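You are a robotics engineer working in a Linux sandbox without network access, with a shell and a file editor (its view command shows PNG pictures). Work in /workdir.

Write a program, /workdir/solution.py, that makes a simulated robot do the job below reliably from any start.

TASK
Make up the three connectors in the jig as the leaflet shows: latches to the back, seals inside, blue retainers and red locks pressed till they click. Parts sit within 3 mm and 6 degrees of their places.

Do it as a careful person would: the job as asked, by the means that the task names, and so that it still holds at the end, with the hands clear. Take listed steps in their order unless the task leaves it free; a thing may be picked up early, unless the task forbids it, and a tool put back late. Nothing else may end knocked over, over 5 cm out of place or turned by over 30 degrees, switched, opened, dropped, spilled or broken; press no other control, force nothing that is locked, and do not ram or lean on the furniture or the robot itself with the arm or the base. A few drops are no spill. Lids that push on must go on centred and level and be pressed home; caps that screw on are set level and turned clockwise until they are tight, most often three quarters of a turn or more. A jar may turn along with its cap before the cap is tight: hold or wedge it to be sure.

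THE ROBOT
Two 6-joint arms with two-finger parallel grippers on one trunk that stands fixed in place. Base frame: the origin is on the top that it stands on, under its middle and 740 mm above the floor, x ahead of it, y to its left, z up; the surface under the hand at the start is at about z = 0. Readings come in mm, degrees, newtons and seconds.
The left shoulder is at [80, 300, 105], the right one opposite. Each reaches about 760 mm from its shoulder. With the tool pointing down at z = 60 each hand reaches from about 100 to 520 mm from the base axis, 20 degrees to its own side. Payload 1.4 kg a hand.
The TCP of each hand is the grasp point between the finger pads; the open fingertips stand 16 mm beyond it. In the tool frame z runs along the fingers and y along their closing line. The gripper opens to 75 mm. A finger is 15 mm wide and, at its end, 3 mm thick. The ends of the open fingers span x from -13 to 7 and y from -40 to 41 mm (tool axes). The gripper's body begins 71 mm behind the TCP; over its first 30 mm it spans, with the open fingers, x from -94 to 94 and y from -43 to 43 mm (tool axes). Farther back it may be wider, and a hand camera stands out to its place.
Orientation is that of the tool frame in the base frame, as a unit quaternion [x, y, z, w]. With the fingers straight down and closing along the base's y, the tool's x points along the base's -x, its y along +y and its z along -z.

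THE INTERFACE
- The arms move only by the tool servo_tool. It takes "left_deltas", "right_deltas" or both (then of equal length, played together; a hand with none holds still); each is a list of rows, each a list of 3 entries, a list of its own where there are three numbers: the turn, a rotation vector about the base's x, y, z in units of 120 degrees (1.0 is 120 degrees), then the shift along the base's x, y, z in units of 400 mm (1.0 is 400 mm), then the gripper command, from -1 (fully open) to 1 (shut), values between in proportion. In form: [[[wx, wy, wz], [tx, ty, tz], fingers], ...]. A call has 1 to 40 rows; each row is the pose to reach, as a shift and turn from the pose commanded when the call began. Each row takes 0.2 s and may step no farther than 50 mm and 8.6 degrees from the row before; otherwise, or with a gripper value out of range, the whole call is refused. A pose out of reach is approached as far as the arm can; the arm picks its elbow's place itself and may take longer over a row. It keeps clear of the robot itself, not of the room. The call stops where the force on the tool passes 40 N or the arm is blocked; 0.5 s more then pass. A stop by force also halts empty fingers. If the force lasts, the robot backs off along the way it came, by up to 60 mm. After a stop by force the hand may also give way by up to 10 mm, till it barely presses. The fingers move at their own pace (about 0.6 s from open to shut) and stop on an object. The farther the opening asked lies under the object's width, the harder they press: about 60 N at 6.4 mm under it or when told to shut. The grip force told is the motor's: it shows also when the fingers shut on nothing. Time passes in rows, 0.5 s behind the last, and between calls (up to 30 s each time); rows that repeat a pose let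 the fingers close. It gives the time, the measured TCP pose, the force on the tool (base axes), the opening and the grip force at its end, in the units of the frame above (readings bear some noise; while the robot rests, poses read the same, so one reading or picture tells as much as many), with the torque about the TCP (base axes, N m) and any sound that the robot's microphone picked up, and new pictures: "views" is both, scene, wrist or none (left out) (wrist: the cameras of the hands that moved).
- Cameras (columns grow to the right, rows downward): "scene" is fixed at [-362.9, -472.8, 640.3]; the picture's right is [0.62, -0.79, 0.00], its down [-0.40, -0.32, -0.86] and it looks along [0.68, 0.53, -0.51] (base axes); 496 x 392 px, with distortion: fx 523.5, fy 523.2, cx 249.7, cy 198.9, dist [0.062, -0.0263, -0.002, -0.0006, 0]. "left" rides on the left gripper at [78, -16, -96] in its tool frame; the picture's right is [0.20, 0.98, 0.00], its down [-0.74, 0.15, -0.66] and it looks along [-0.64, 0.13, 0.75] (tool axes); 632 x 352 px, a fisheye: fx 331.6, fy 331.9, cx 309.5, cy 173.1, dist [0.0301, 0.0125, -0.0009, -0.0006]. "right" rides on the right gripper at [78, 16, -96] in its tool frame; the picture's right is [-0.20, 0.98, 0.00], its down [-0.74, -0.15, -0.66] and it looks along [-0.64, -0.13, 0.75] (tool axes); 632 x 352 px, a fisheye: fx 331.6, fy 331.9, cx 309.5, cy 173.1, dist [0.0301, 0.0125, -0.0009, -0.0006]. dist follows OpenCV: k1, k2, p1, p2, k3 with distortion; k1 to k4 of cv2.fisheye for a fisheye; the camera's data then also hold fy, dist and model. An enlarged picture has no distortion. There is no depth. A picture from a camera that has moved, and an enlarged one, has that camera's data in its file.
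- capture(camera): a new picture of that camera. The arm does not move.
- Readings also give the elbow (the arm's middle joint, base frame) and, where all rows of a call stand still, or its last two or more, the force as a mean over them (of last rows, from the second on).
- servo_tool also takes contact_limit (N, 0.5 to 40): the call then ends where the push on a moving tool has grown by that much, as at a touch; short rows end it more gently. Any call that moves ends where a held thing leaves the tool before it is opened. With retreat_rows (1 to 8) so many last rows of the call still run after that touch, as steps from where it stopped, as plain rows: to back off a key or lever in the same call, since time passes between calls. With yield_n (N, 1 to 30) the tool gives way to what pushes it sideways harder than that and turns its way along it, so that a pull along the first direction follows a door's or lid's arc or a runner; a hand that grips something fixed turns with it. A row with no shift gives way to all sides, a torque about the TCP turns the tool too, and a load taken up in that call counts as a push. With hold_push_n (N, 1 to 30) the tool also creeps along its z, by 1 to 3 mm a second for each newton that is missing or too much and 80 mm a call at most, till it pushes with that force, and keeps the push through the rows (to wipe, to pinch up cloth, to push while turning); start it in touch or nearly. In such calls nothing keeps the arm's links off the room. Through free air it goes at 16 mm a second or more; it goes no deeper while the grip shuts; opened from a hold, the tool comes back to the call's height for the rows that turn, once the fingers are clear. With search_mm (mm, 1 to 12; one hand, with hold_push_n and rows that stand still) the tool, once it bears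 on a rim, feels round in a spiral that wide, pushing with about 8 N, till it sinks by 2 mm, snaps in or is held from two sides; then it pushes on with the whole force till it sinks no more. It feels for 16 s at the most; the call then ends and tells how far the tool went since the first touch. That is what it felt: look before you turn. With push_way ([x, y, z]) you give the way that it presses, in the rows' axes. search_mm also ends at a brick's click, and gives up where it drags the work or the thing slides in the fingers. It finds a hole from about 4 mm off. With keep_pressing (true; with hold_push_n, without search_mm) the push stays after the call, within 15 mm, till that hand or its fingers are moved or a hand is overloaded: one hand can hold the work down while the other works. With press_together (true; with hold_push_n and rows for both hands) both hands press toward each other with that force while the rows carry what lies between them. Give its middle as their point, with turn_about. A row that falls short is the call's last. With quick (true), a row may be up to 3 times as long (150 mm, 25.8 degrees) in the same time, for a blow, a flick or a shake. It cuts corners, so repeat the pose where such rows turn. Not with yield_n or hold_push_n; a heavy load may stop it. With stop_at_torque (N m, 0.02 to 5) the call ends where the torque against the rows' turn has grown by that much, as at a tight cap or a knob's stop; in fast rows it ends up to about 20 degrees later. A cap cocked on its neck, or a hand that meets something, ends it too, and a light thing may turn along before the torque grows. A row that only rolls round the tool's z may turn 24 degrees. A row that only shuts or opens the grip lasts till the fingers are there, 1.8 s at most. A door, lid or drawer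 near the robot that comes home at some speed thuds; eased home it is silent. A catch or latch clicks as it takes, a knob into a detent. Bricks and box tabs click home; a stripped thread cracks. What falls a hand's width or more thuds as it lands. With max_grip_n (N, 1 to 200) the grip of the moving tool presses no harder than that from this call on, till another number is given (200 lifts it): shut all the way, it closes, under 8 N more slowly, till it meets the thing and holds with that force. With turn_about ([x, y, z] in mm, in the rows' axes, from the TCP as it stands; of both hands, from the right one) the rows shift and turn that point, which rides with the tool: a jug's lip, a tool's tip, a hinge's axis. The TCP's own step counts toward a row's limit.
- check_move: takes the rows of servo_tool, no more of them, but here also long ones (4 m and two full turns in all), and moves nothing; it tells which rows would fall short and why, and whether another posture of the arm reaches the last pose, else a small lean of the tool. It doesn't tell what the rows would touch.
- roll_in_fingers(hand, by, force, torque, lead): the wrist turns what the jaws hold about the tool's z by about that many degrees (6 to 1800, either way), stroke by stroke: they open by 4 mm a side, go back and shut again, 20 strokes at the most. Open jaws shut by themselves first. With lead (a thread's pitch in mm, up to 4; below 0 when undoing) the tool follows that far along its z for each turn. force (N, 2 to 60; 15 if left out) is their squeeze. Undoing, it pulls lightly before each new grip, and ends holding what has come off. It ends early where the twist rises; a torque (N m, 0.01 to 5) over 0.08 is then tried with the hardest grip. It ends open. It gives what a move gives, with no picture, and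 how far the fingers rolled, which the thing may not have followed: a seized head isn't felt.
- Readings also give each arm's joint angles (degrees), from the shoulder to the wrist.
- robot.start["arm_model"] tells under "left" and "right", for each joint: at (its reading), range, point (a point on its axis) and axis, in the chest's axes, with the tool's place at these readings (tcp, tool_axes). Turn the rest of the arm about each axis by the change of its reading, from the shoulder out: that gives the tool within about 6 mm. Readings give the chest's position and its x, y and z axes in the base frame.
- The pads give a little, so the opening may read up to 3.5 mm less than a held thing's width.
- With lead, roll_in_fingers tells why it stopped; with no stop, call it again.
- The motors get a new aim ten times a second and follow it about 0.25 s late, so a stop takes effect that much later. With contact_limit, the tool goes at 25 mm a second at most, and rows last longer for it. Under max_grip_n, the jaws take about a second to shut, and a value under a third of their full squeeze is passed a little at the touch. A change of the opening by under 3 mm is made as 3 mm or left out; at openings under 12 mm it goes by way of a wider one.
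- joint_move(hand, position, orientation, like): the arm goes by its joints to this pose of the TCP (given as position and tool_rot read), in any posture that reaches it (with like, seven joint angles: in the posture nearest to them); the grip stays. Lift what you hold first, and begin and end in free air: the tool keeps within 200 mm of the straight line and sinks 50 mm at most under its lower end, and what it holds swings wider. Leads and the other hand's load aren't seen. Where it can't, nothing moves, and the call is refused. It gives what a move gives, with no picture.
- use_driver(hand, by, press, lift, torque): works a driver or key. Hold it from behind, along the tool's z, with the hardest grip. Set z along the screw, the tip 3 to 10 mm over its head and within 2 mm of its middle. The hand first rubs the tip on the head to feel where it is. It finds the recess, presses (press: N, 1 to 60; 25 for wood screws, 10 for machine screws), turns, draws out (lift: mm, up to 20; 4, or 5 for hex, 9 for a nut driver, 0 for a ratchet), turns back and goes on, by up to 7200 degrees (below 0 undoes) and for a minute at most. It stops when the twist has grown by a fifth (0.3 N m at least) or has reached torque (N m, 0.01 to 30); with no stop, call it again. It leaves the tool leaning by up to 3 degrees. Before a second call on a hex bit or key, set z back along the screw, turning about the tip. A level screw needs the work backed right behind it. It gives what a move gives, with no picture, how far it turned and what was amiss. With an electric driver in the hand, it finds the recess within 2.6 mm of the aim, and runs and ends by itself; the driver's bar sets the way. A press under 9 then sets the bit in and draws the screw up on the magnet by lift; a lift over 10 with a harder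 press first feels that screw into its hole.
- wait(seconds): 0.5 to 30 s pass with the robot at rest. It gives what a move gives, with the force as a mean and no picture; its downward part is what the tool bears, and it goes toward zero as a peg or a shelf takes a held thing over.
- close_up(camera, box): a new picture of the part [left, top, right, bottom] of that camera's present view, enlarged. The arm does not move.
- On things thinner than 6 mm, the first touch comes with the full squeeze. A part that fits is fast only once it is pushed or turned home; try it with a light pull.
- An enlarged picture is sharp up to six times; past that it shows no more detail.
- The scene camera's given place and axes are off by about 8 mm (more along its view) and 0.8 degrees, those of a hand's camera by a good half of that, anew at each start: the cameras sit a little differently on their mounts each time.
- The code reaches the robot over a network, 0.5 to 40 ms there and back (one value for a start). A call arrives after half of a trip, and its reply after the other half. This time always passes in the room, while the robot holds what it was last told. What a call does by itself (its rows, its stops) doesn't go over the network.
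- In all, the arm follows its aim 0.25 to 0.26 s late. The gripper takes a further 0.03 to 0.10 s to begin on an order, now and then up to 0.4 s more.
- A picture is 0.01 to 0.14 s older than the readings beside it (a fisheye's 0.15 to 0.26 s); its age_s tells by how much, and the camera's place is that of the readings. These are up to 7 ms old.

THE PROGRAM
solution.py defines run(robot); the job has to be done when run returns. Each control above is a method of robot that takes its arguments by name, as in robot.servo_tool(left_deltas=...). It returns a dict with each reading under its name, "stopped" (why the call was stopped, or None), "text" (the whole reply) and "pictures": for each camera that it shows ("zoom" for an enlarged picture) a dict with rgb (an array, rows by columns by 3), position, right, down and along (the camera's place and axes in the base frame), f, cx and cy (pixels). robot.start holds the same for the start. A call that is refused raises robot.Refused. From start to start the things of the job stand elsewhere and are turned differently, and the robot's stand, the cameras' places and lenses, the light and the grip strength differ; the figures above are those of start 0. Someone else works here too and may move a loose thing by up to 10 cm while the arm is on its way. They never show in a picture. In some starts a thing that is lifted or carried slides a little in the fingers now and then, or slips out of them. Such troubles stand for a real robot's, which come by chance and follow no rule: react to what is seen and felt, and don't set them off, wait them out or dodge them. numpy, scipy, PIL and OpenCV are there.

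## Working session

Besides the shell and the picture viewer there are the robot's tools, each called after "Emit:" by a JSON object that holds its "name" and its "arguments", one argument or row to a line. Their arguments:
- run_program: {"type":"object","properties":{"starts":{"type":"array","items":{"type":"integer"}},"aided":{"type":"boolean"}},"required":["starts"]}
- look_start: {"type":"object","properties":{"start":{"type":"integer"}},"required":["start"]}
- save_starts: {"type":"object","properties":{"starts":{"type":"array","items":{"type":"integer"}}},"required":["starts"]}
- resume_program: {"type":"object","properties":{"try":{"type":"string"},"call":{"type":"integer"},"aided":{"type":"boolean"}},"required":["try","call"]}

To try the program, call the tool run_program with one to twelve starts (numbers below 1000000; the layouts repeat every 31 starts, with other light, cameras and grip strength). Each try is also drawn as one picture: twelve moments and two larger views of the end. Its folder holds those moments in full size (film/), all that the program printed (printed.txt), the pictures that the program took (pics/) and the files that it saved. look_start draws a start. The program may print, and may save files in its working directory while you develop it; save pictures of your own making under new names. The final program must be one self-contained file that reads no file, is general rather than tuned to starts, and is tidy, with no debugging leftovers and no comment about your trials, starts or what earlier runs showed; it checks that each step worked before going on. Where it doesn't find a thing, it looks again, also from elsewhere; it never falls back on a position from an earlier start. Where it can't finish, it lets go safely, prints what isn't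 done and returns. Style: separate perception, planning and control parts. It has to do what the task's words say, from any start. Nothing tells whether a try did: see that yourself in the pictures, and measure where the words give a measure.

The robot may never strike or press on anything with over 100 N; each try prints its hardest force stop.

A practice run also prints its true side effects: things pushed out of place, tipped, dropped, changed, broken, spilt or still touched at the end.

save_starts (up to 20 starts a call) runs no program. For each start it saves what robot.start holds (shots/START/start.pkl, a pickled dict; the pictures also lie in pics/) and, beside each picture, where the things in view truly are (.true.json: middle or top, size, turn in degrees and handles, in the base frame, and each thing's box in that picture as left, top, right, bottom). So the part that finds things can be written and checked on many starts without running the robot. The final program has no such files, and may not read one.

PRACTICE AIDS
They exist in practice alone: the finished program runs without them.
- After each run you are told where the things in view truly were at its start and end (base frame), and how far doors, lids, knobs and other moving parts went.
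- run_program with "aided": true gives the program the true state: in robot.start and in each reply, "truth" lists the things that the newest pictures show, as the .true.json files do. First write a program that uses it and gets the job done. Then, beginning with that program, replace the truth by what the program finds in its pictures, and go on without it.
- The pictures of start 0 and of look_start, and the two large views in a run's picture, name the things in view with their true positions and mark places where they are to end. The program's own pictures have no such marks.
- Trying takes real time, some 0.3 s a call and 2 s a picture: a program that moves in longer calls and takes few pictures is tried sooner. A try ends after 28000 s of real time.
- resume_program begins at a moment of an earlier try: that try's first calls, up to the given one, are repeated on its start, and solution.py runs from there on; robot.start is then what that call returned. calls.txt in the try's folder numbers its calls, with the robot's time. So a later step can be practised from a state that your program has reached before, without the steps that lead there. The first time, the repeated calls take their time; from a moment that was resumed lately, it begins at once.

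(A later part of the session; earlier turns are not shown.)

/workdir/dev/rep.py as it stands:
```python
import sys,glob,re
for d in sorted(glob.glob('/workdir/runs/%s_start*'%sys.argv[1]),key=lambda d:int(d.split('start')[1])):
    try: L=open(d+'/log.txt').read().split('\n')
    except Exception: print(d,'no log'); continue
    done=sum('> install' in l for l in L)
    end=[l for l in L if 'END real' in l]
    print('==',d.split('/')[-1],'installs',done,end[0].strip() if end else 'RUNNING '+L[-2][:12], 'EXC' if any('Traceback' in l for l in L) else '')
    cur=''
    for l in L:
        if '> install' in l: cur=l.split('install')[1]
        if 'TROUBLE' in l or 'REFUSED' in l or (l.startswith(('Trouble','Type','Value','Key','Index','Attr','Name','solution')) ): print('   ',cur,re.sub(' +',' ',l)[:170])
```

Emit:
{"name": "run_program", "arguments": {
  "starts": [0,2,3,6,7,9],
  "aided": true
}}

```text
start 0: the program ran to its end; ended at 1018 s after 768 calls; force stops 0; side effects: none; picture: runs/021_start0/film.png
truly, at the start (base frame, mm): small connector housing middle [207.0, 123.0, 18.0], turned -84.0 degrees; small wire seal middle [302.0, 362.0, 5.0], turned -124.0 degrees; medium connector housing middle [162.0, 229.0, 18.0], turned 140.0 degrees; medium wire seal middle [266.0, -21.0, 5.0], turned -155.0 degrees; large connector housing middle [202.0, 495.0, 18.0], turned 40.0 degrees; large wire seal middle [243.0, 340.0, 5.0], turned 104.0 degrees; small retainer middle [117.0, -21.0, 7.0], turned -87.0 degrees; small latch lock middle [365.0, 207.0, 5.0], turned -3.0 degrees; medium retainer middle [339.0, -54.0, 7.0], turned -47.0 degrees; medium latch lock middle [281.0, -77.0, 5.0], turned -16.0 degrees; large retainer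 middle [236.0, -153.0, 7.0], turned -16.0 degrees; large latch lock middle [362.0, -151.0, 5.0], turned 119.0 degrees; brake hub middle [308.0, -375.0, 9.0], turned -180.0 degrees; leaflet middle [567.0, 173.0, 133.0], turned -91.0 degrees; yellow wire reel middle [315.0, -458.0, 23.0], turned 180.0 degrees; blue wire reel middle [226.0, -375.0, 23.0], turned -180.0 degrees
truly, at the end (base frame, mm): small connector housing middle [282.0, 230.0, 31.0], turned -90.0 degrees; medium connector housing middle [282.0, 155.0, 31.0], turned -90.0 degrees; medium wire seal middle [275.0, 155.0, 38.0], turned -91.0 degrees; large connector housing middle [282.0, 70.0, 31.0], turned -90.0 degrees; small retainer middle [275.0, 230.0, 50.0], turned 91.0 degrees; small latch lock middle [293.0, 230.0, 50.0], turned 91.0 degrees; medium retainer middle [275.0, 155.0, 50.0], turned -89.0 degrees; medium latch lock middle [293.0, 155.0, 50.0], turned 90.0 degrees; large retainer middle [275.0, 70.0, 50.0], turned -90.0 degrees; large latch lock middle [293.0, 70.0, 50.0], turned 90.0 degrees; blue wire reel middle [226.0, -375.0, 23.0], turned -180.0 degrees; white wire reel middle [226.0, -464.0, 23.0], turned -180.0 degrees; brake hub middle [308.0, -375.0, 9.0], turned -180.0 degrees; yellow wire reel middle [315.0, -458.0, 23.0], turned 180.0 degrees; brake hub middle [371.0, -512.0, 9.0], turned -180.0 degrees; brake hub middle [371.0, -585.0, 9.0], turned -180.0 degrees

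start 2: the program ran to its end; ended at 1529 s after 1180 calls; force stops 0; side effects: none; picture: runs/021_start2/film.png
truly, at the start (base frame, mm): small connector housing middle [361.0, 437.0, 18.0], turned 110.0 degrees; small wire seal middle [369.0, 212.0, 5.0], turned -150.0 degrees; medium connector housing middle [211.0, 171.0, 18.0], turned 168.0 degrees; medium wire seal middle [255.0, 446.0, 5.0], turned 109.0 degrees; large connector housing middle [206.0, 238.0, 18.0], turned 56.0 degrees; large wire seal middle [175.0, 458.0, 5.0], turned -21.0 degrees; small retainer middle [361.0, -137.0, 7.0], turned 40.0 degrees; small latch lock middle [351.0, 89.0, 9.0], turned -140.0 degrees; medium retainer middle [209.0, -154.0, 7.0], turned 48.0 degrees; medium latch lock middle [210.0, 36.0, 5.0], turned -2.0 degrees; large retainer middle [151.0, 21.0, 7.0], turned 4.0 degrees; large latch lock middle [34.0, 182.0, 5.0], turned -87.0 degrees; brake hub middle [308.0, -375.0, 9.0], turned -180.0 degrees; leaflet middle [555.0, 187.0, 133.0], turned -104.0 degrees; yellow wire reel middle [315.0, -458.0, 23.0], turned 180.0 degrees; blue wire reel middle [226.0, -375.0, 23.0], turned -180.0 degrees
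truly, at the end (base frame, mm): small connector housing middle [282.0, 230.0, 31.0], turned -90.0 degrees; medium connector housing middle [282.0, 155.0, 31.0], turned -91.0 degrees; large connector housing middle [282.0, 70.0, 31.0], turned -90.0 degrees; small retainer middle [275.0, 230.0, 50.0], turned -90.0 degrees; small latch lock middle [351.0, 89.0, 9.0], turned -140.0 degrees; medium retainer middle [275.0, 155.0, 50.0], turned 89.0 degrees; medium latch lock middle [293.0, 155.0, 50.0], turned 90.0 degrees; large retainer middle [275.0, 70.0, 50.0], turned 90.0 degrees; large latch lock middle [293.0, 70.0, 50.0], turned -90.0 degrees; blue wire reel middle [226.0, -375.0, 23.0], turned -180.0 degrees; white wire reel middle [226.0, -464.0, 23.0], turned -180.0 degrees; brake hub middle [308.0, -375.0, 9.0], turned -180.0 degrees; yellow wire reel middle [315.0, -458.0, 23.0], turned 180.0 degrees; leaflet middle [555.0, 187.0, 133.0], turned -104.0 degrees; brake hub middle [371.0, -512.0, 9.0], turned -180.0 degrees; brake hub middle [371.0, -585.0, 9.0], turned -180.0 degrees
<run_path>.Trouble: the small lock could not be fitted

start 3: the program ran to its end; ended at 998 s after 838 calls; force stops 0; side effects: medium lock is still touched; picture: runs/021_start3/film.png
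truly, at the start (base frame, mm): small connector housing middle [374.0, 267.0, 18.0], turned -121.0 degrees; small wire seal middle [325.0, 387.0, 5.0], turned -168.0 degrees; medium connector housing middle [194.0, 140.0, 15.0], turned 117.0 degrees; medium wire seal middle [157.0, 226.0, 5.0], turned 62.0 degrees; large connector housing middle [374.0, 200.0, 18.0], turned 68.0 degrees; large wire seal middle [391.0, 335.0, 5.0], turned -120.0 degrees; small retainer middle [213.0, -90.0, 7.0], turned -98.0 degrees; small latch lock middle [294.0, 299.0, 7.0], turned -5.0 degrees; medium retainer middle [123.0, 101.0, 7.0], turned 54.0 degrees; medium latch lock middle [171.0, 39.0, 5.0], turned -58.0 degrees; large retainer middle [271.0, -127.0, 7.0], turned -8.0 degrees; large latch lock middle [495.0, -116.0, 5.0], turned -131.0 degrees; brake hub middle [308.0, -375.0, 9.0], turned -180.0 degrees; yellow wire reel middle [315.0, -458.0, 23.0], turned 180.0 degrees; blue wire reel middle [226.0, -375.0, 23.0], turned -180.0 degrees; leaflet middle [575.0, 143.0, 133.0], turned -86.0 degrees
truly, at the end (base frame, mm): small connector housing middle [282.0, 230.0, 31.0], turned -90.0 degrees; small wire seal middle [274.0, 230.0, 38.0], turned -90.0 degrees; medium connector housing middle [282.0, 155.0, 31.0], turned -90.0 degrees; large connector housing middle [282.0, 70.0, 31.0], turned -90.0 degrees; small retainer middle [275.0, 230.0, 50.0], turned -90.0 degrees; small latch lock middle [294.0, 299.0, 7.0], turned -5.0 degrees; medium retainer middle [275.0, 155.0, 50.0], turned 90.0 degrees; medium latch lock middle [313.0, 127.0, 64.0], turned 90.0 degrees; large retainer middle [275.0, 70.0, 50.0], turned -90.0 degrees; large latch lock middle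 [293.0, 70.0, 50.0], turned 91.0 degrees; blue wire reel middle [226.0, -375.0, 23.0], turned -180.0 degrees; white wire reel middle [226.0, -464.0, 23.0], turned -180.0 degrees; brake hub middle [308.0, -375.0, 9.0], turned -180.0 degrees; yellow wire reel middle [315.0, -458.0, 23.0], turned 180.0 degrees; leaflet middle [575.0, 143.0, 133.0], turned -86.0 degrees; brake hub middle [371.0, -512.0, 9.0], turned -180.0 degrees
<run_path>.Trouble: no free way for the left arm

start 6: the program ran to its end; ended at 713 s after 560 calls; force stops 0; side effects: none; picture: runs/021_start6/film.png
truly, at the start (base frame, mm): small connector housing middle [70.0, 144.0, 18.0], turned 177.0 degrees; small wire seal middle [209.0, 429.0, 5.0], turned -132.0 degrees; medium connector housing middle [416.0, 243.0, 18.0], turned 32.0 degrees; medium wire seal middle [452.0, 312.0, 5.0], turned -18.0 degrees; large connector housing middle [375.0, 135.0, 18.0], turned -8.0 degrees; large wire seal middle [464.0, 179.0, 5.0], turned -34.0 degrees; small latch lock middle [168.0, 166.0, 5.0], turned 39.0 degrees; medium retainer middle [-11.0, 109.0, 7.0], turned 48.0 degrees; medium latch lock middle [98.0, -5.0, 5.0], turned 35.0 degrees; large retainer middle [120.0, -98.0, 7.0], turned 146.0 degrees; large latch lock middle [344.0, 311.0, 5.0], turned 87.0 degrees; leaflet middle [453.0, -70.0, 133.0], turned -140.0 degrees
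truly, at the end (base frame, mm): medium connector housing middle [238.0, 123.0, 31.0], turned -135.0 degrees; large connector housing middle [178.0, 63.0, 31.0], turned -135.0 degrees; small retainer middle [286.0, 180.0, 50.0], turned -135.0 degrees; small latch lock middle [168.0, 166.0, 5.0], turned 39.0 degrees; medium retainer middle [233.0, 128.0, 50.0], turned 45.0 degrees; medium latch lock middle [98.0, -5.0, 5.0], turned 35.0 degrees; large retainer middle [173.0, 68.0, 50.0], turned -135.0 degrees; large latch lock middle [186.0, 55.0, 50.0], turned 45.0 degrees; brake hub middle [-118.0, -271.0, 9.0], turned 135.0 degrees; yellow wire reel middle [-172.0, -334.0, 23.0], turned 135.0 degrees; brake hub middle [-170.0, -412.0, 9.0], turned 135.0 degrees; leaflet middle [-147.0, -631.0, 133.0], turned -135.0 degrees; blue wire reel middle [-176.0, -213.0, 23.0], turned 135.0 degrees; leaflet middle [453.0, -70.0, 133.0], turned -140.0 degrees; brake hub middle [-222.0, -464.0, 9.0], turned 135.0 degrees
<run_path>.Trouble: the medium lock could not be fitted

start 7: the program ran to its end; ended at 866 s after 667 calls; force stops 0; side effects: none; picture: runs/021_start7/film.png
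truly, at the start (base frame, mm): small connector housing middle [290.0, 586.0, 18.0], turned 135.0 degrees; small wire seal middle [195.0, 293.0, 5.0], turned -45.0 degrees; medium connector housing middle [221.0, 587.0, 18.0], turned 174.0 degrees; medium wire seal middle [288.0, 669.0, 5.0], turned -28.0 degrees; large connector housing middle [303.0, 513.0, 18.0], turned -156.0 degrees; large wire seal middle [128.0, 580.0, 5.0], turned -7.0 degrees; small retainer middle [255.0, 139.0, 7.0], turned 115.0 degrees; small latch lock middle [308.0, 132.0, 5.0], turned -144.0 degrees; medium latch lock middle [210.0, 342.0, 5.0], turned -157.0 degrees; large retainer middle [307.0, -1.0, 7.0], turned -154.0 degrees; leaflet middle [492.0, 306.0, 133.0], turned -95.0 degrees; brake hub middle [371.0, -312.0, 9.0], turned -180.0 degrees; yellow wire reel middle [315.0, -258.0, 23.0], turned 180.0 degrees; brake hub middle [371.0, -385.0, 9.0], turned -180.0 degrees; brake hub middle [308.0, -175.0, 9.0], turned -180.0 degrees; wire guide middle [368.0, -458.0, 30.0], turned -90.0 degrees
truly, at the end (base frame, mm): small connector housing middle [282.0, 430.0, 31.0], turned -90.0 degrees; small wire seal middle [275.0, 430.0, 38.0], turned -90.0 degrees; medium connector housing middle [282.0, 355.0, 31.0], turned -90.0 degrees; large connector housing middle [282.0, 270.0, 31.0], turned -90.0 degrees; small retainer middle [275.0, 430.0, 50.0], turned 91.0 degrees; small latch lock middle [293.0, 430.0, 50.0], turned 89.0 degrees; medium latch lock middle [293.0, 355.0, 50.0], turned 90.0 degrees; large retainer middle [275.0, 270.0, 50.0], turned -89.0 degrees; large latch lock middle [293.0, 270.0, 50.0], turned 90.0 degrees; white wire reel middle [226.0, -264.0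, 23.0], turned -180.0 degrees; yellow wire reel middle [315.0, -258.0, 23.0], turned 180.0 degrees; wire guide middle [368.0, -458.0, 30.0], turned -90.0 degrees; brake hub middle [371.0, -385.0, 9.0], turned -180.0 degrees; wire guide middle [368.0, -510.0, 30.0], turned -90.0 degrees; brake hub middle [371.0, -312.0, 9.0], turned -180.0 degrees; blue wire reel middle [226.0, -175.0, 23.0], turned -180.0 degrees

start 9: the program ran to its end; ended at 897 s after 722 calls; force stops 0; side effects: none; picture: runs/021_start9/film.png
truly, at the start (base frame, mm): small connector housing middle [367.0, 532.0, 18.0], turned -63.0 degrees; small wire seal middle [205.0, 217.0, 5.0], turned -177.0 degrees; medium connector housing middle [272.0, 400.0, 18.0], turned 22.0 degrees; medium wire seal middle [415.0, 376.0, 5.0], turned -98.0 degrees; large connector housing middle [373.0, 301.0, 18.0], turned 169.0 degrees; large wire seal middle [155.0, 258.0, 5.0], turned 84.0 degrees; small retainer middle [386.0, 81.0, 7.0], turned 0.0 degrees; small latch lock middle [318.0, 276.0, 5.0], turned -1.0 degrees; medium retainer middle [203.0, -71.0, 7.0], turned -19.0 degrees; medium latch lock middle [361.0, 361.0, 5.0], turned 11.0 degrees; large retainer middle [323.0, -74.0, 7.0], turned 113.0 degrees; large latch lock middle [212.0, 73.0, 5.0], turned -16.0 degrees; brake hub middle [308.0, -325.0, 9.0], turned -180.0 degrees; yellow wire reel middle [315.0, -408.0, 23.0], turned 180.0 degrees; blue wire reel middle [226.0, -325.0, 23.0], turned -180.0 degrees; brake hub middle [371.0, -462.0, 9.0], turned -180.0 degrees
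truly, at the end (base frame, mm): small connector housing middle [282.0, 280.0, 31.0], turned -90.0 degrees; medium connector housing middle [282.0, 205.0, 31.0], turned -90.0 degrees; large connector housing middle [282.0, 120.0, 31.0], turned -90.0 degrees; small retainer middle [275.0, 280.0, 50.0], turned -90.0 degrees; small latch lock middle [318.0, 276.0, 5.0], turned -1.0 degrees; medium retainer middle [275.0, 205.0, 50.0], turned 89.0 degrees; medium latch lock middle [293.0, 205.0, 50.0], turned 90.0 degrees; large retainer middle [275.0, 120.0, 50.0], turned -90.0 degrees; large latch lock middle [293.0, 120.0, 50.0], turned 90.0 degrees; white wire reel middle [226.0, -414.0, 23.0], turned -180.0 degrees; blue wire reel middle [226.0, -325.0, 23.0], turned -180.0 degrees; yellow wire reel middle [315.0, -408.0, 23.0], turned 180.0 degrees; brake hub middle [308.0, -325.0, 9.0], turned -180.0 degrees; brake hub middle [371.0, -462.0, 9.0], turned -180.0 degrees; leaflet middle [571.0, 168.0, 133.0], turned -92.0 degrees; brake hub middle [371.0, -535.0, 9.0], turned -180.0 degrees
<run_path>.Trouble: the small lock could not be fitted
```

```bash
cd /workdir; ls; ls dev; wc -l dev/p*.py; python dev/rep.py 021 2>&1 | head -150
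```

```text
dev
pics
runs
shots
solution.py
start0
tmp
an1.py
an2.py
an3.py
an4.py
an5.py
an6.py
an7.py
an8.py
an9.py
base0.py
base1.py
cal1.py
cal2.py
cal3.py
d_log.py
d_res.py
e1.py
e2.py
e3.py
e4.py
ed.py
fin1.py
fin2.py
fin3.py
kin_test.py
lib.py
mk.sh
mont.py
o.png
order.txt
p0_head.py
p1_shape.py
p1b_things.py
p2_kin.py
p3_vision.py
p4_find.py
p5_plan.py
p6_arm.py
p7_bench.py
p8_job.py
rep.py
rs.sh
shapes_cal.py
show.sh
st.py
t1.py
t2.py
t3.py
t4.py
t5.py
t6.py
t7.py
t8.py
tools.py
   84 dev/p0_head.py
  113 dev/p1_shape.py
  111 dev/p1b_things.py
   52 dev/p2_kin.py
  264 dev/p3_vision.py
  143 dev/p4_find.py
  388 dev/p5_plan.py
  173 dev/p6_arm.py
  173 dev/p7_bench.py
  314 dev/p8_job.py
 1815 total
== 021_start0 installs 12 768 1018.3  END real 1115 cpu 94 pics 179 rss 527 
     (lock, 1)  656 848.4 # TROUBLE no free way for the left arm
== 021_start2 installs 12 1180 1528.6  END real 1482 cpu 164 pics 265 rss 645 EXC
     (lock, 2)  315 392.6 # TROUBLE no free way for the left arm
     (lock, 2)  341 444.3 # TROUBLE no free way for the left arm
     (lock, 2)  384 528.7 # TROUBLE no free way for the left arm
     (lock, 2)  401 545.9 # TROUBLE the large lock is no longer where it was
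     (lock, 2)  476 652.9 # TROUBLE the large lock is not seen in the fingers
     (retainer, 0)  744 994.6 # TROUBLE there is no way to fetch the small retainer
     (lock, 1)  915 1175.1 # TROUBLE there is no way to fetch the medium lock
     (lock, 1)  966 1257.8 # TROUBLE no free way for the left arm
     (lock, 0) 1028 1332.0 # TROUBLE there is no way to fetch the small lock
     (lock, 0) 1042 1341.1 # TROUBLE there is no way to fetch the small lock
     (lock, 0) 1084 1395.0 # TROUBLE the fingers would not settle round the small lock
     (lock, 0) 1086 1398.0 # TROUBLE there is no way to fetch the small lock
     (lock, 0) 1131 1462.3 # TROUBLE the fingers would not settle round the small lock
     (lock, 0) 1133 1465.3 # TROUBLE there is no way to fetch the small lock
     (lock, 0) 1176 1522.1 # TROUBLE the fingers would not settle round the small lock
     (lock, 0) 1178 1525.1 # TROUBLE there is no way to fetch the small lock
== 021_start3 installs 11 838  997.7  END real 1165 cpu 170 pics 218 rss 578 EXC
     (lock, 1)  837 993.5 # TROUBLE no free way for the left arm
== 021_start6 installs 11 560  713.4  END real 815 cpu 79 pics 136 rss 566 EXC
     (lock, 1)  508 680.5 # TROUBLE there is no way to fetch the medium lock
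     (lock, 1)  517 690.2 # TROUBLE there is no way to fetch the medium lock
     (lock, 1)  524 693.7 # TROUBLE there is no way to fetch the medium lock
     (lock, 1)  531 697.1 # TROUBLE there is no way to fetch the medium lock
     (lock, 1)  538 700.8 # TROUBLE there is no way to fetch the medium lock
     (lock, 1)  545 704.3 # TROUBLE there is no way to fetch the medium lock
     (lock, 1)  552 707.7 # TROUBLE there is no way to fetch the medium lock
     (lock, 1)  559 711.2 # TROUBLE there is no way to fetch the medium lock
== 021_start7 installs 12 667  865.9  END real 964 cpu 78 pics 161 rss 669 
== 021_start9 installs 12 722  897.4  END real 978 cpu 78 pics 174 rss 570 EXC
     (lock, 2)  298 369.0 # TROUBLE the fingers would not settle round the large lock
     (lock, 0)  559 759.6 # TROUBLE the small lock is no longer where it was
     (lock, 0)  582 778.5 # TROUBLE the small lock is no longer where it was
     (lock, 0)  605 797.6 # TROUBLE the small lock is no longer where it was
     (lock, 0)  628 817.2 # TROUBLE the small lock is no longer where it was
     (lock, 0)  651 836.5 # TROUBLE the small lock is no longer where it was
     (lock, 0)  674 855.6 # TROUBLE the small lock is no longer where it was
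     (lock, 0)  697 874.8 # TROUBLE the small lock is no longer where it was
     (lock, 0)  720 894.0 # TROUBLE the small lock is no longer where it was
```

```bash
cd /workdir; cat dev/p0_head.py dev/p1_shape.py dev/p1b_things.py
```

```text
"""Make up the three connectors in the jig as the leaflet shows.

The file has four parts: geometry (the shapes of the things), perception (finding those shapes in
pictures), planning (kinematics, grasps and clearances) and control (the arms and the job's steps).
Lengths are in mm, angles in degrees; poses are 4 x 4 matrices.
"""
from collections import Counter
from functools import lru_cache
from itertools import combinations, permutations, product

import cv2
import numpy as np
from scipy.optimize import least_squares
from scipy.spatial import ConvexHull
from scipy.spatial.transform import Rotation

X, Y, Z = np.eye(3)
DOWN = np.diag([-1.0, 1.0, -1.0])           # the hand with its fingers down and its camera toward the robot
FINGERTIP = np.array([7.0, 0.0, 16.0])      # the corner of the fingers' ends that the camera sees
TIP_CORNERS = np.array([[7.0, 0.0, 16.0], [-4.0, 0.0, 16.0]])
PINCH = np.array([0.0, 0.0, 13.0])          # where small parts are held
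WRIST = np.array([-42.0, 0.0, -165.0])


def turn(axis, degrees):
    return Rotation.from_rotvec(np.asarray(axis, float) * degrees, degrees=True).as_matrix()


def rotvec(rot):
    return Rotation.from_matrix(rot).as_rotvec(degrees=True)


def pose(position=(0, 0, 0), rot=np.eye(3)):
    out = np.eye(4)
    out[:3, :3], out[:3, 3] = rot, position
    return out


def inverse(frame):
    return pose(-frame[:3, :3].T @ frame[:3, 3], frame[:3, :3].T)


def apply(frame, points):
    return np.asarray(points, float) @ frame[:3, :3].T + frame[:3, 3]


def nudged(frame, shift=(0, 0, 0), spin=(0, 0, 0), about=None):
    """The pose turned by a rotation vector about a point (its origin by default), then shifted."""
    about = frame[:3, 3] if about is None else about
    rot = turn(spin, 1.0)
    return pose(rot @ (frame[:3, 3] - about) + about + shift, rot @ frame[:3, :3])


def difference(goal, frame):
    """The shift and the rotation vector that take frame to goal."""
    return goal[:3, 3] - frame[:3, 3], rotvec(goal[:3, :3] @ frame[:3, :3].T)


def length(vector):
    return float(np.linalg.norm(vector))


def unit(vectors):
    return vectors / (np.linalg.norm(vectors, axis=-1, keepdims=True) + 1e-12)


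def heading(vector):
    return float(np.degrees(np.arctan2(vector[1], vector[0])))


def wrap(degrees, period=360.0):
    return (degrees + period / 2) % period - period / 2


def upward(rot):
    """Which of a thing's own six directions points most nearly up."""
    axis = np.abs(rot[2, :3]).argmax()
    return np.eye(3)[axis] * np.sign(rot[2, axis])


def levelled(rot):
    """The rotation, turned by as little as will make one of its axes point straight up."""
    up = rot @ upward(rot)
    return turn(unit(np.cross(up, Z)), np.degrees(np.arccos(min(1.0, up[2])))) @ rot


# ======================================================================================== geometry

class Shape:
    """A thing's edges, to be matched in pictures, and its convex solids, which hide edges."""

    def __init__(self, colour):
        self.colour = colour
        self.rows, self.solids, self.corners = [], [], []

    def edge(self, a, b, face1, face2, radius=0.0, weight=1.0, outline=True, soft=False):
        self.rows.append(np.r_[a, b, face1, face2, radius, weight, outline, soft or radius > 0.35])

    def solid(self, corners):
        self.corners.append(np.asarray(corners, float))
        self.solids.append(np.unique(ConvexHull(corners).equations.round(5), axis=0))

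    def slab(self, low, high):
        self.solid([[x, y, z] for x in (low[0], high[0]) for y in (low[1], high[1]) for z in (low[2], high[2])])

    def box(self, middle, size, radius=0.0, skip=(), solid=True, weight=1.0):
        """A box with rounded edges, less the edges of the faces in skip, given as (axis, sign)."""
        middle, half = np.asarray(middle, float), np.asarray(size, float) / 2
        axes = np.eye(3)
        for i in range(3):
            j, k = (i + 1) % 3, (i + 2) % 3
            for sj in (-1, 1):
                for sk in (-1, 1):
                    if (j, sj) not in skip and (k, sk) not in skip:
                        centre = middle + sj * (half[j] - radius) * axes[j] + sk * (half[k] - radius) * axes[k]
                        reach = (half[i] - radius) * axes[i]
                        self.edge(centre - reach, centre + reach, sj * axes[j], sk * axes[k], radius, weight)
        if solid:
            self.slab(middle - half + 0.3 * radius, middle + half - 0.3 * radius)

    def loft(self, sections):
        """A convex block through rectangles, each given as (width, depth, height), from the bottom up."""
        signs = np.array([[1, 1], [-1, 1], [-1, -1], [1, -1]])
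        rings = np.array([np.c_[signs * (w / 2, d / 2), np.full(4, h)] for w, d, h in sections])
        faces = unit(np.cross(np.roll(rings, -1, axis=1)[:-1] - rings[:-1], rings[1:] - rings[:-1]))
        faces = np.concatenate([np.tile(-Z, (1, 4, 1)), faces, np.tile(Z, (1, 4, 1))])
        for level, ring in enumerate(rings):
            for i in range(4):
                self.edge(ring[i], ring[(i + 1) % 4], faces[level, i], faces[level + 1, i], 0.0, soft=True)
                if level:
                    self.edge(rings[level - 1, i], ring[i], faces[level, i - 1], faces[level, i], 0.0, soft=True)
        self.solid(rings.reshape(-1, 3))

    def socket(self, y, outer, inner, bottom, floor, top, chamfer, x=0.0, skip=()):
        """A box that is open at the top, with a chamfered mouth."""
        middle = np.array([x, y, 0.0])
        self.box((x, y, (bottom + top) / 2), (*outer, top - bottom), 0.2, skip, solid=False)
        if floor > bottom:
            self.slab((x - outer[0] / 2, y - outer[1] / 2, bottom), (x + outer[0] / 2, y + outer[1] / 2, floor))
        for i, out, side in ((0, X, Y), (0, -X, Y), (1, Y, X), (1, -Y, X)):
            gap, span = inner[i] / 2, inner[1 - i] / 2
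            slope = unit(Z - out)
            for offset, height, faces, weight in ((chamfer, top, (Z, slope), 0.5), (0, top - chamfer, (slope, -out), 1.0)):
                centre = middle + out * (gap + offset) + Z * height
                self.edge(centre - side * span, centre + side * span, *faces, weight=weight, outline=False)
            section = ((gap, floor), (gap, top - chamfer), (gap + chamfer, top), (outer[i] / 2, top), (outer[i] / 2, floor))
            self.solid([middle + out * r + Z * h + side * s * outer[1 - i] / 2 for r, h in section for s in (-1, 1)])

    def holes(self, columns, pitch, radius, height):
        """The two rows of dark wire holes on a face that looks up."""
        angles = np.linspace(0, 2 * np.pi, 9)
        ring = radius * 1.05 * np.c_[np.cos(angles), np.sin(angles), 0 * angles]
        for column in np.arange(columns) - (columns - 1) / 2:
            for row in (-0.5, 0.5):
                points = ring + (column * pitch[0], row * pitch[1], height)
                    self.edge(a, b, Z, Z, weight=0.6, outline=False)

    def finish(self):
        rows = np.array(self.rows).reshape(-1, 16)
        self.a, self.b, self.face1, self.face2 = (rows[:, i:i + 3] for i in (0, 3, 6, 9))
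        self.radius, self.weight, self.outline, self.soft = rows[:, 12], rows[:, 13], rows[:, 14] > 0, rows[:, 15] > 0
        most = max(len(planes) for planes in self.solids)
        self.planes = np.array([np.resize(planes, (most, 4)) for planes in self.solids])
        self.points = np.vstack(self.corners)
        self.low, self.high = self.points.min(axis=0), self.points.max(axis=0)
        self.middle = (self.low + self.high) / 2
        self.blocks = np.array([(corners.min(axis=0), corners.max(axis=0)) for corners in self.corners])
        return self

    def hides(self, points, eye, margin=-0.12):
        """Which of the points lie behind a solid, grown by the margin, as seen from the eye."""
        normals = self.planes[:, :, :3].reshape(-1, 3)
        shape = (len(points), *self.planes.shape[:2])
        height = (points @ normals.T + self.planes[:, :, 3].ravel() - margin).reshape(shape)
        rate = ((eye - points) @ normals.T).reshape(shape)
        cut = -height / np.where(np.abs(rate) < 1e-9, 1e-9, rate)
        enter = np.where(rate <= -1e-9, cut, 0.0).max(axis=2)
        leave = np.where(rate > -1e-9, cut, 1.0).min(axis=2)
        return (np.maximum(enter, 0) < np.minimum(leave, 1)).any(axis=1)

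    def on_edges(self, index, share, eye):
        """Points on edges, their outward normals, and whether the edge shows and is a contour."""
        points = self.a[index] + (self.b - self.a)[index] * share[:, None]
        tangent, sight = unit(self.b - self.a)[index], unit(eye - points)
        face1, face2 = self.face1[index], self.face2[index]
        lit1, lit2 = (face1 * sight).sum(axis=1), (face2 * sight).sum(axis=1)
        contour = (lit1 > 0) != (lit2 > 0)
        across = unit(np.cross(tangent, sight))
        across *= np.sign((across * (face1 + face2)).sum(axis=1, keepdims=True) + 1e-9)
        normal = np.where(contour[:, None], across, unit(face1 + face2))
        shows = np.maximum(lit1, lit2) > 0.05
        return points + normal * self.radius[index, None], tangent, across, shows, contour

    def samples(self, spacing):
        counts = np.maximum(1, np.round(np.linalg.norm(self.b - self.a, axis=1) / spacing)).astype(int)
        return np.repeat(np.arange(len(counts)), counts), np.concatenate([(np.arange(n) + 0.5) / n for n in counts])


SIZES = ("small", "medium", "large")
NESTS = (-75.0, 0.0, 85.0)
PLATE_TOP, PLATE_FRONT, PLATE_BACK, NEST_RIM = 12.0, -44.9, 34.3, 13.0
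HOUSING_FLOOR, HOUSING_RIM, LATCH_Y = 20.0, 36.0, 18.0
PLUG, TONGUE = 5.5, 12.9
LOCK_HEAD = np.array([0, 0, TONGUE + 7.55])


def hole_pattern(size):
    return 2 + 2 * size, ((14 + 10 * size) / (2 + 2 * size), 6.6)


def housing_shape(size):
    """The origin is under the foot; x runs along the housing and y toward its latch."""
    shape, wide, slot = Shape("white"), 26.0 + 10 * size, 8.8 + 2.2 * size
    shape.loft([(wide - 5.4, 14.2, 0), (wide - 3.6, 16, 0.9), (wide - 3.6, 16, 12.5)])
    shape.socket(0, (wide, 22), (wide - 6, 16), 12.5, HOUSING_FLOOR, HOUSING_RIM, 1.0)
    shape.socket(LATCH_Y, (slot + 6.4, 14), (slot, 4), 12.5, HOUSING_FLOOR, HOUSING_RIM, 1.0, skip=((1, -1),))
    shape.holes(*hole_pattern(size), 1.8, HOUSING_FLOOR + 0.1)
    return shape.finish()


def seal_shape(size):
    shape, wide = Shape("orange"), 19.3 + 10 * size
    shape.loft([(wide - 2.2, 13, 0), (wide, 15.2, 1), (wide, 15.2, 9), (wide - 2, 13.2, 10.1)])
    shape.holes(*hole_pattern(size), 1.13, 10.1)
    return shape.finish()


def retainer_shape(size):
    shape, wide = Shape("blue"), 26.0 + 10 * size
    shape.box((0, 0, PLUG + 4.5), (wide, 22, 9), 1.5)
    shape.loft([(wide - 8.4, 13.6, 0), (wide - 6.8, 15.2, 0.8), (wide - 6.8, 15.2, PLUG)])
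    shape.holes(*hole_pattern(size), 1.8, PLUG + 9)
    return shape.finish()


def lock_shape(size):
    """The origin is at the end of the tongue; z runs toward the head."""
    shape, tongue = Shape("red"), 8.2 + 2.2 * size
    shape.box(LOCK_HEAD, (tongue + 6, 9.1, 15.1), 1.3)
    shape.box((0, 0, TONGUE / 2), (tongue, 3.5, TONGUE), 0.7, skip=((2, 1),))
    return shape.finish()


def jig_shape():
    """The origin is on the plate in the middle nest; x runs toward the large nest and y to the back."""
    shape = Shape("slate")
    for size, x in enumerate(NESTS):
        shape.socket(0, (34.7 + 10 * size, 34.6), (22.85 + 10 * size, 16.85), 0, 0, NEST_RIM, 1.0, x=x)
        shape.slab((x - 5, -17.3, NEST_RIM), (x + 5, -12.3, NEST_RIM + 4))
    first = len(shape.rows)
    shape.box((4.75, -5.3, -PLATE_TOP / 2), (259.5, 79.2, PLATE_TOP), 0.3, skip=((2, -1),), weight=0.5)
    for row in shape.rows[first:]:
        row[14] = False
    shape.slab((-148, -12, -PLATE_TOP), (158, 12, -3))
    shape.slab((21, 68, -PLATE_TOP), (168, 100, 3 - PLATE_TOP))
    for x in (45, 95, 145):
        shape.slab((x - 11, 77, -PLATE_TOP), (x + 11, 91, 14 - PLATE_TOP))
    shape.finish().middle = np.array([5.0, 0.0, 5.0])
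    return shape


def leaflet_shape():
    """A board that leans back. The origin is under the middle of its lower edge; z runs up its face."""
    shape = Shape("white")
    for x, z in product(np.arange(-210, 210, 70), np.arange(0, 306, 51)):
        shape.slab((x, 0, z), (x + 70, 6, z + 51))
    return shape.finish()


def fingers_shape(opening):
    """Both fingers in the hand's frame, with the edges of their ends."""
    shape = Shape("dark")
    sections = ((15.2, -4.5, 2.5), (2, -16.5, 4.9), (-11, -25, 7.1), (-36, -42, 18.5), (-62, -80, 29.0))
    for side in (-1, 1):
        def at(x, y, z):
            return np.array([x, side * (opening / 2 + y), z])
        for pair in zip(sections, sections[1:]):
            shape.solid([at(x, y, z) for z, far, thick in pair for x in (far, 6.9) for y in (0.1, thick)])
        shape.edge(at(7, 2.85, 14.6), at(7, 7.3, -11), X, side * Y)
        shape.edge(at(7, 2.2, 15.8), at(7, 1.3, 15.9), X, Z, weight=10.0)
        shape.edge(at(-6.3, 0, 14), at(-16.5, 0, 2), -side * Y, unit(Z * 0.85 - X), weight=0.3)
    return shape.finish()


SHAPES = {kind: [build(size) for size in range(3)] for kind, build in
          (("housing", housing_shape), ("seal", seal_shape), ("retainer", retainer_shape), ("lock", lock_shape))}
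JIG, LEAFLET = jig_shape(), leaflet_shape()
LEAFLET_LEAN = 30.0
ROBOT_STAND = np.array([[(-58, -48, 0), (38, 48, 95)], [(-185, -30, 440), (-115, 30, 750)]]
                       + [[(-0.4 * z - 15, -26, z), (-0.4 * z + 60, 26, z + 60)] for z in range(90, 440, 60)], float)
ARM_FOOT = np.array([[(-42, -42, 0), (55, 42, 140)], [(-40, -100, 0), (40, 100, 12)]], float)
LIFT = 42.0     # how high over a part the hand comes to look at it
CORES = {"housing": 24.0 * Z, "seal": 5.0 * Z, "retainer": 10.0 * Z, "lock": LOCK_HEAD}     # the middles of the stoutest parts


def shape_of(part):
    return SHAPES[part[0]][part[1]]


def name_of(part):
    return f"{SIZES[part[1]]} {part[0]}"


def seat_in_receiver(part):
    """Where a part belongs in the jig's frame (a housing) or in its housing's frame."""
    return pose({"housing": (NESTS[part[1]], 0, 0.5), "seal": (0, 0, HOUSING_FLOOR), "retainer": (0, 0, HOUSING_RIM - PLUG),
                 "lock": (0, LATCH_Y, HOUSING_RIM - TONGUE)}[part[0]])
```

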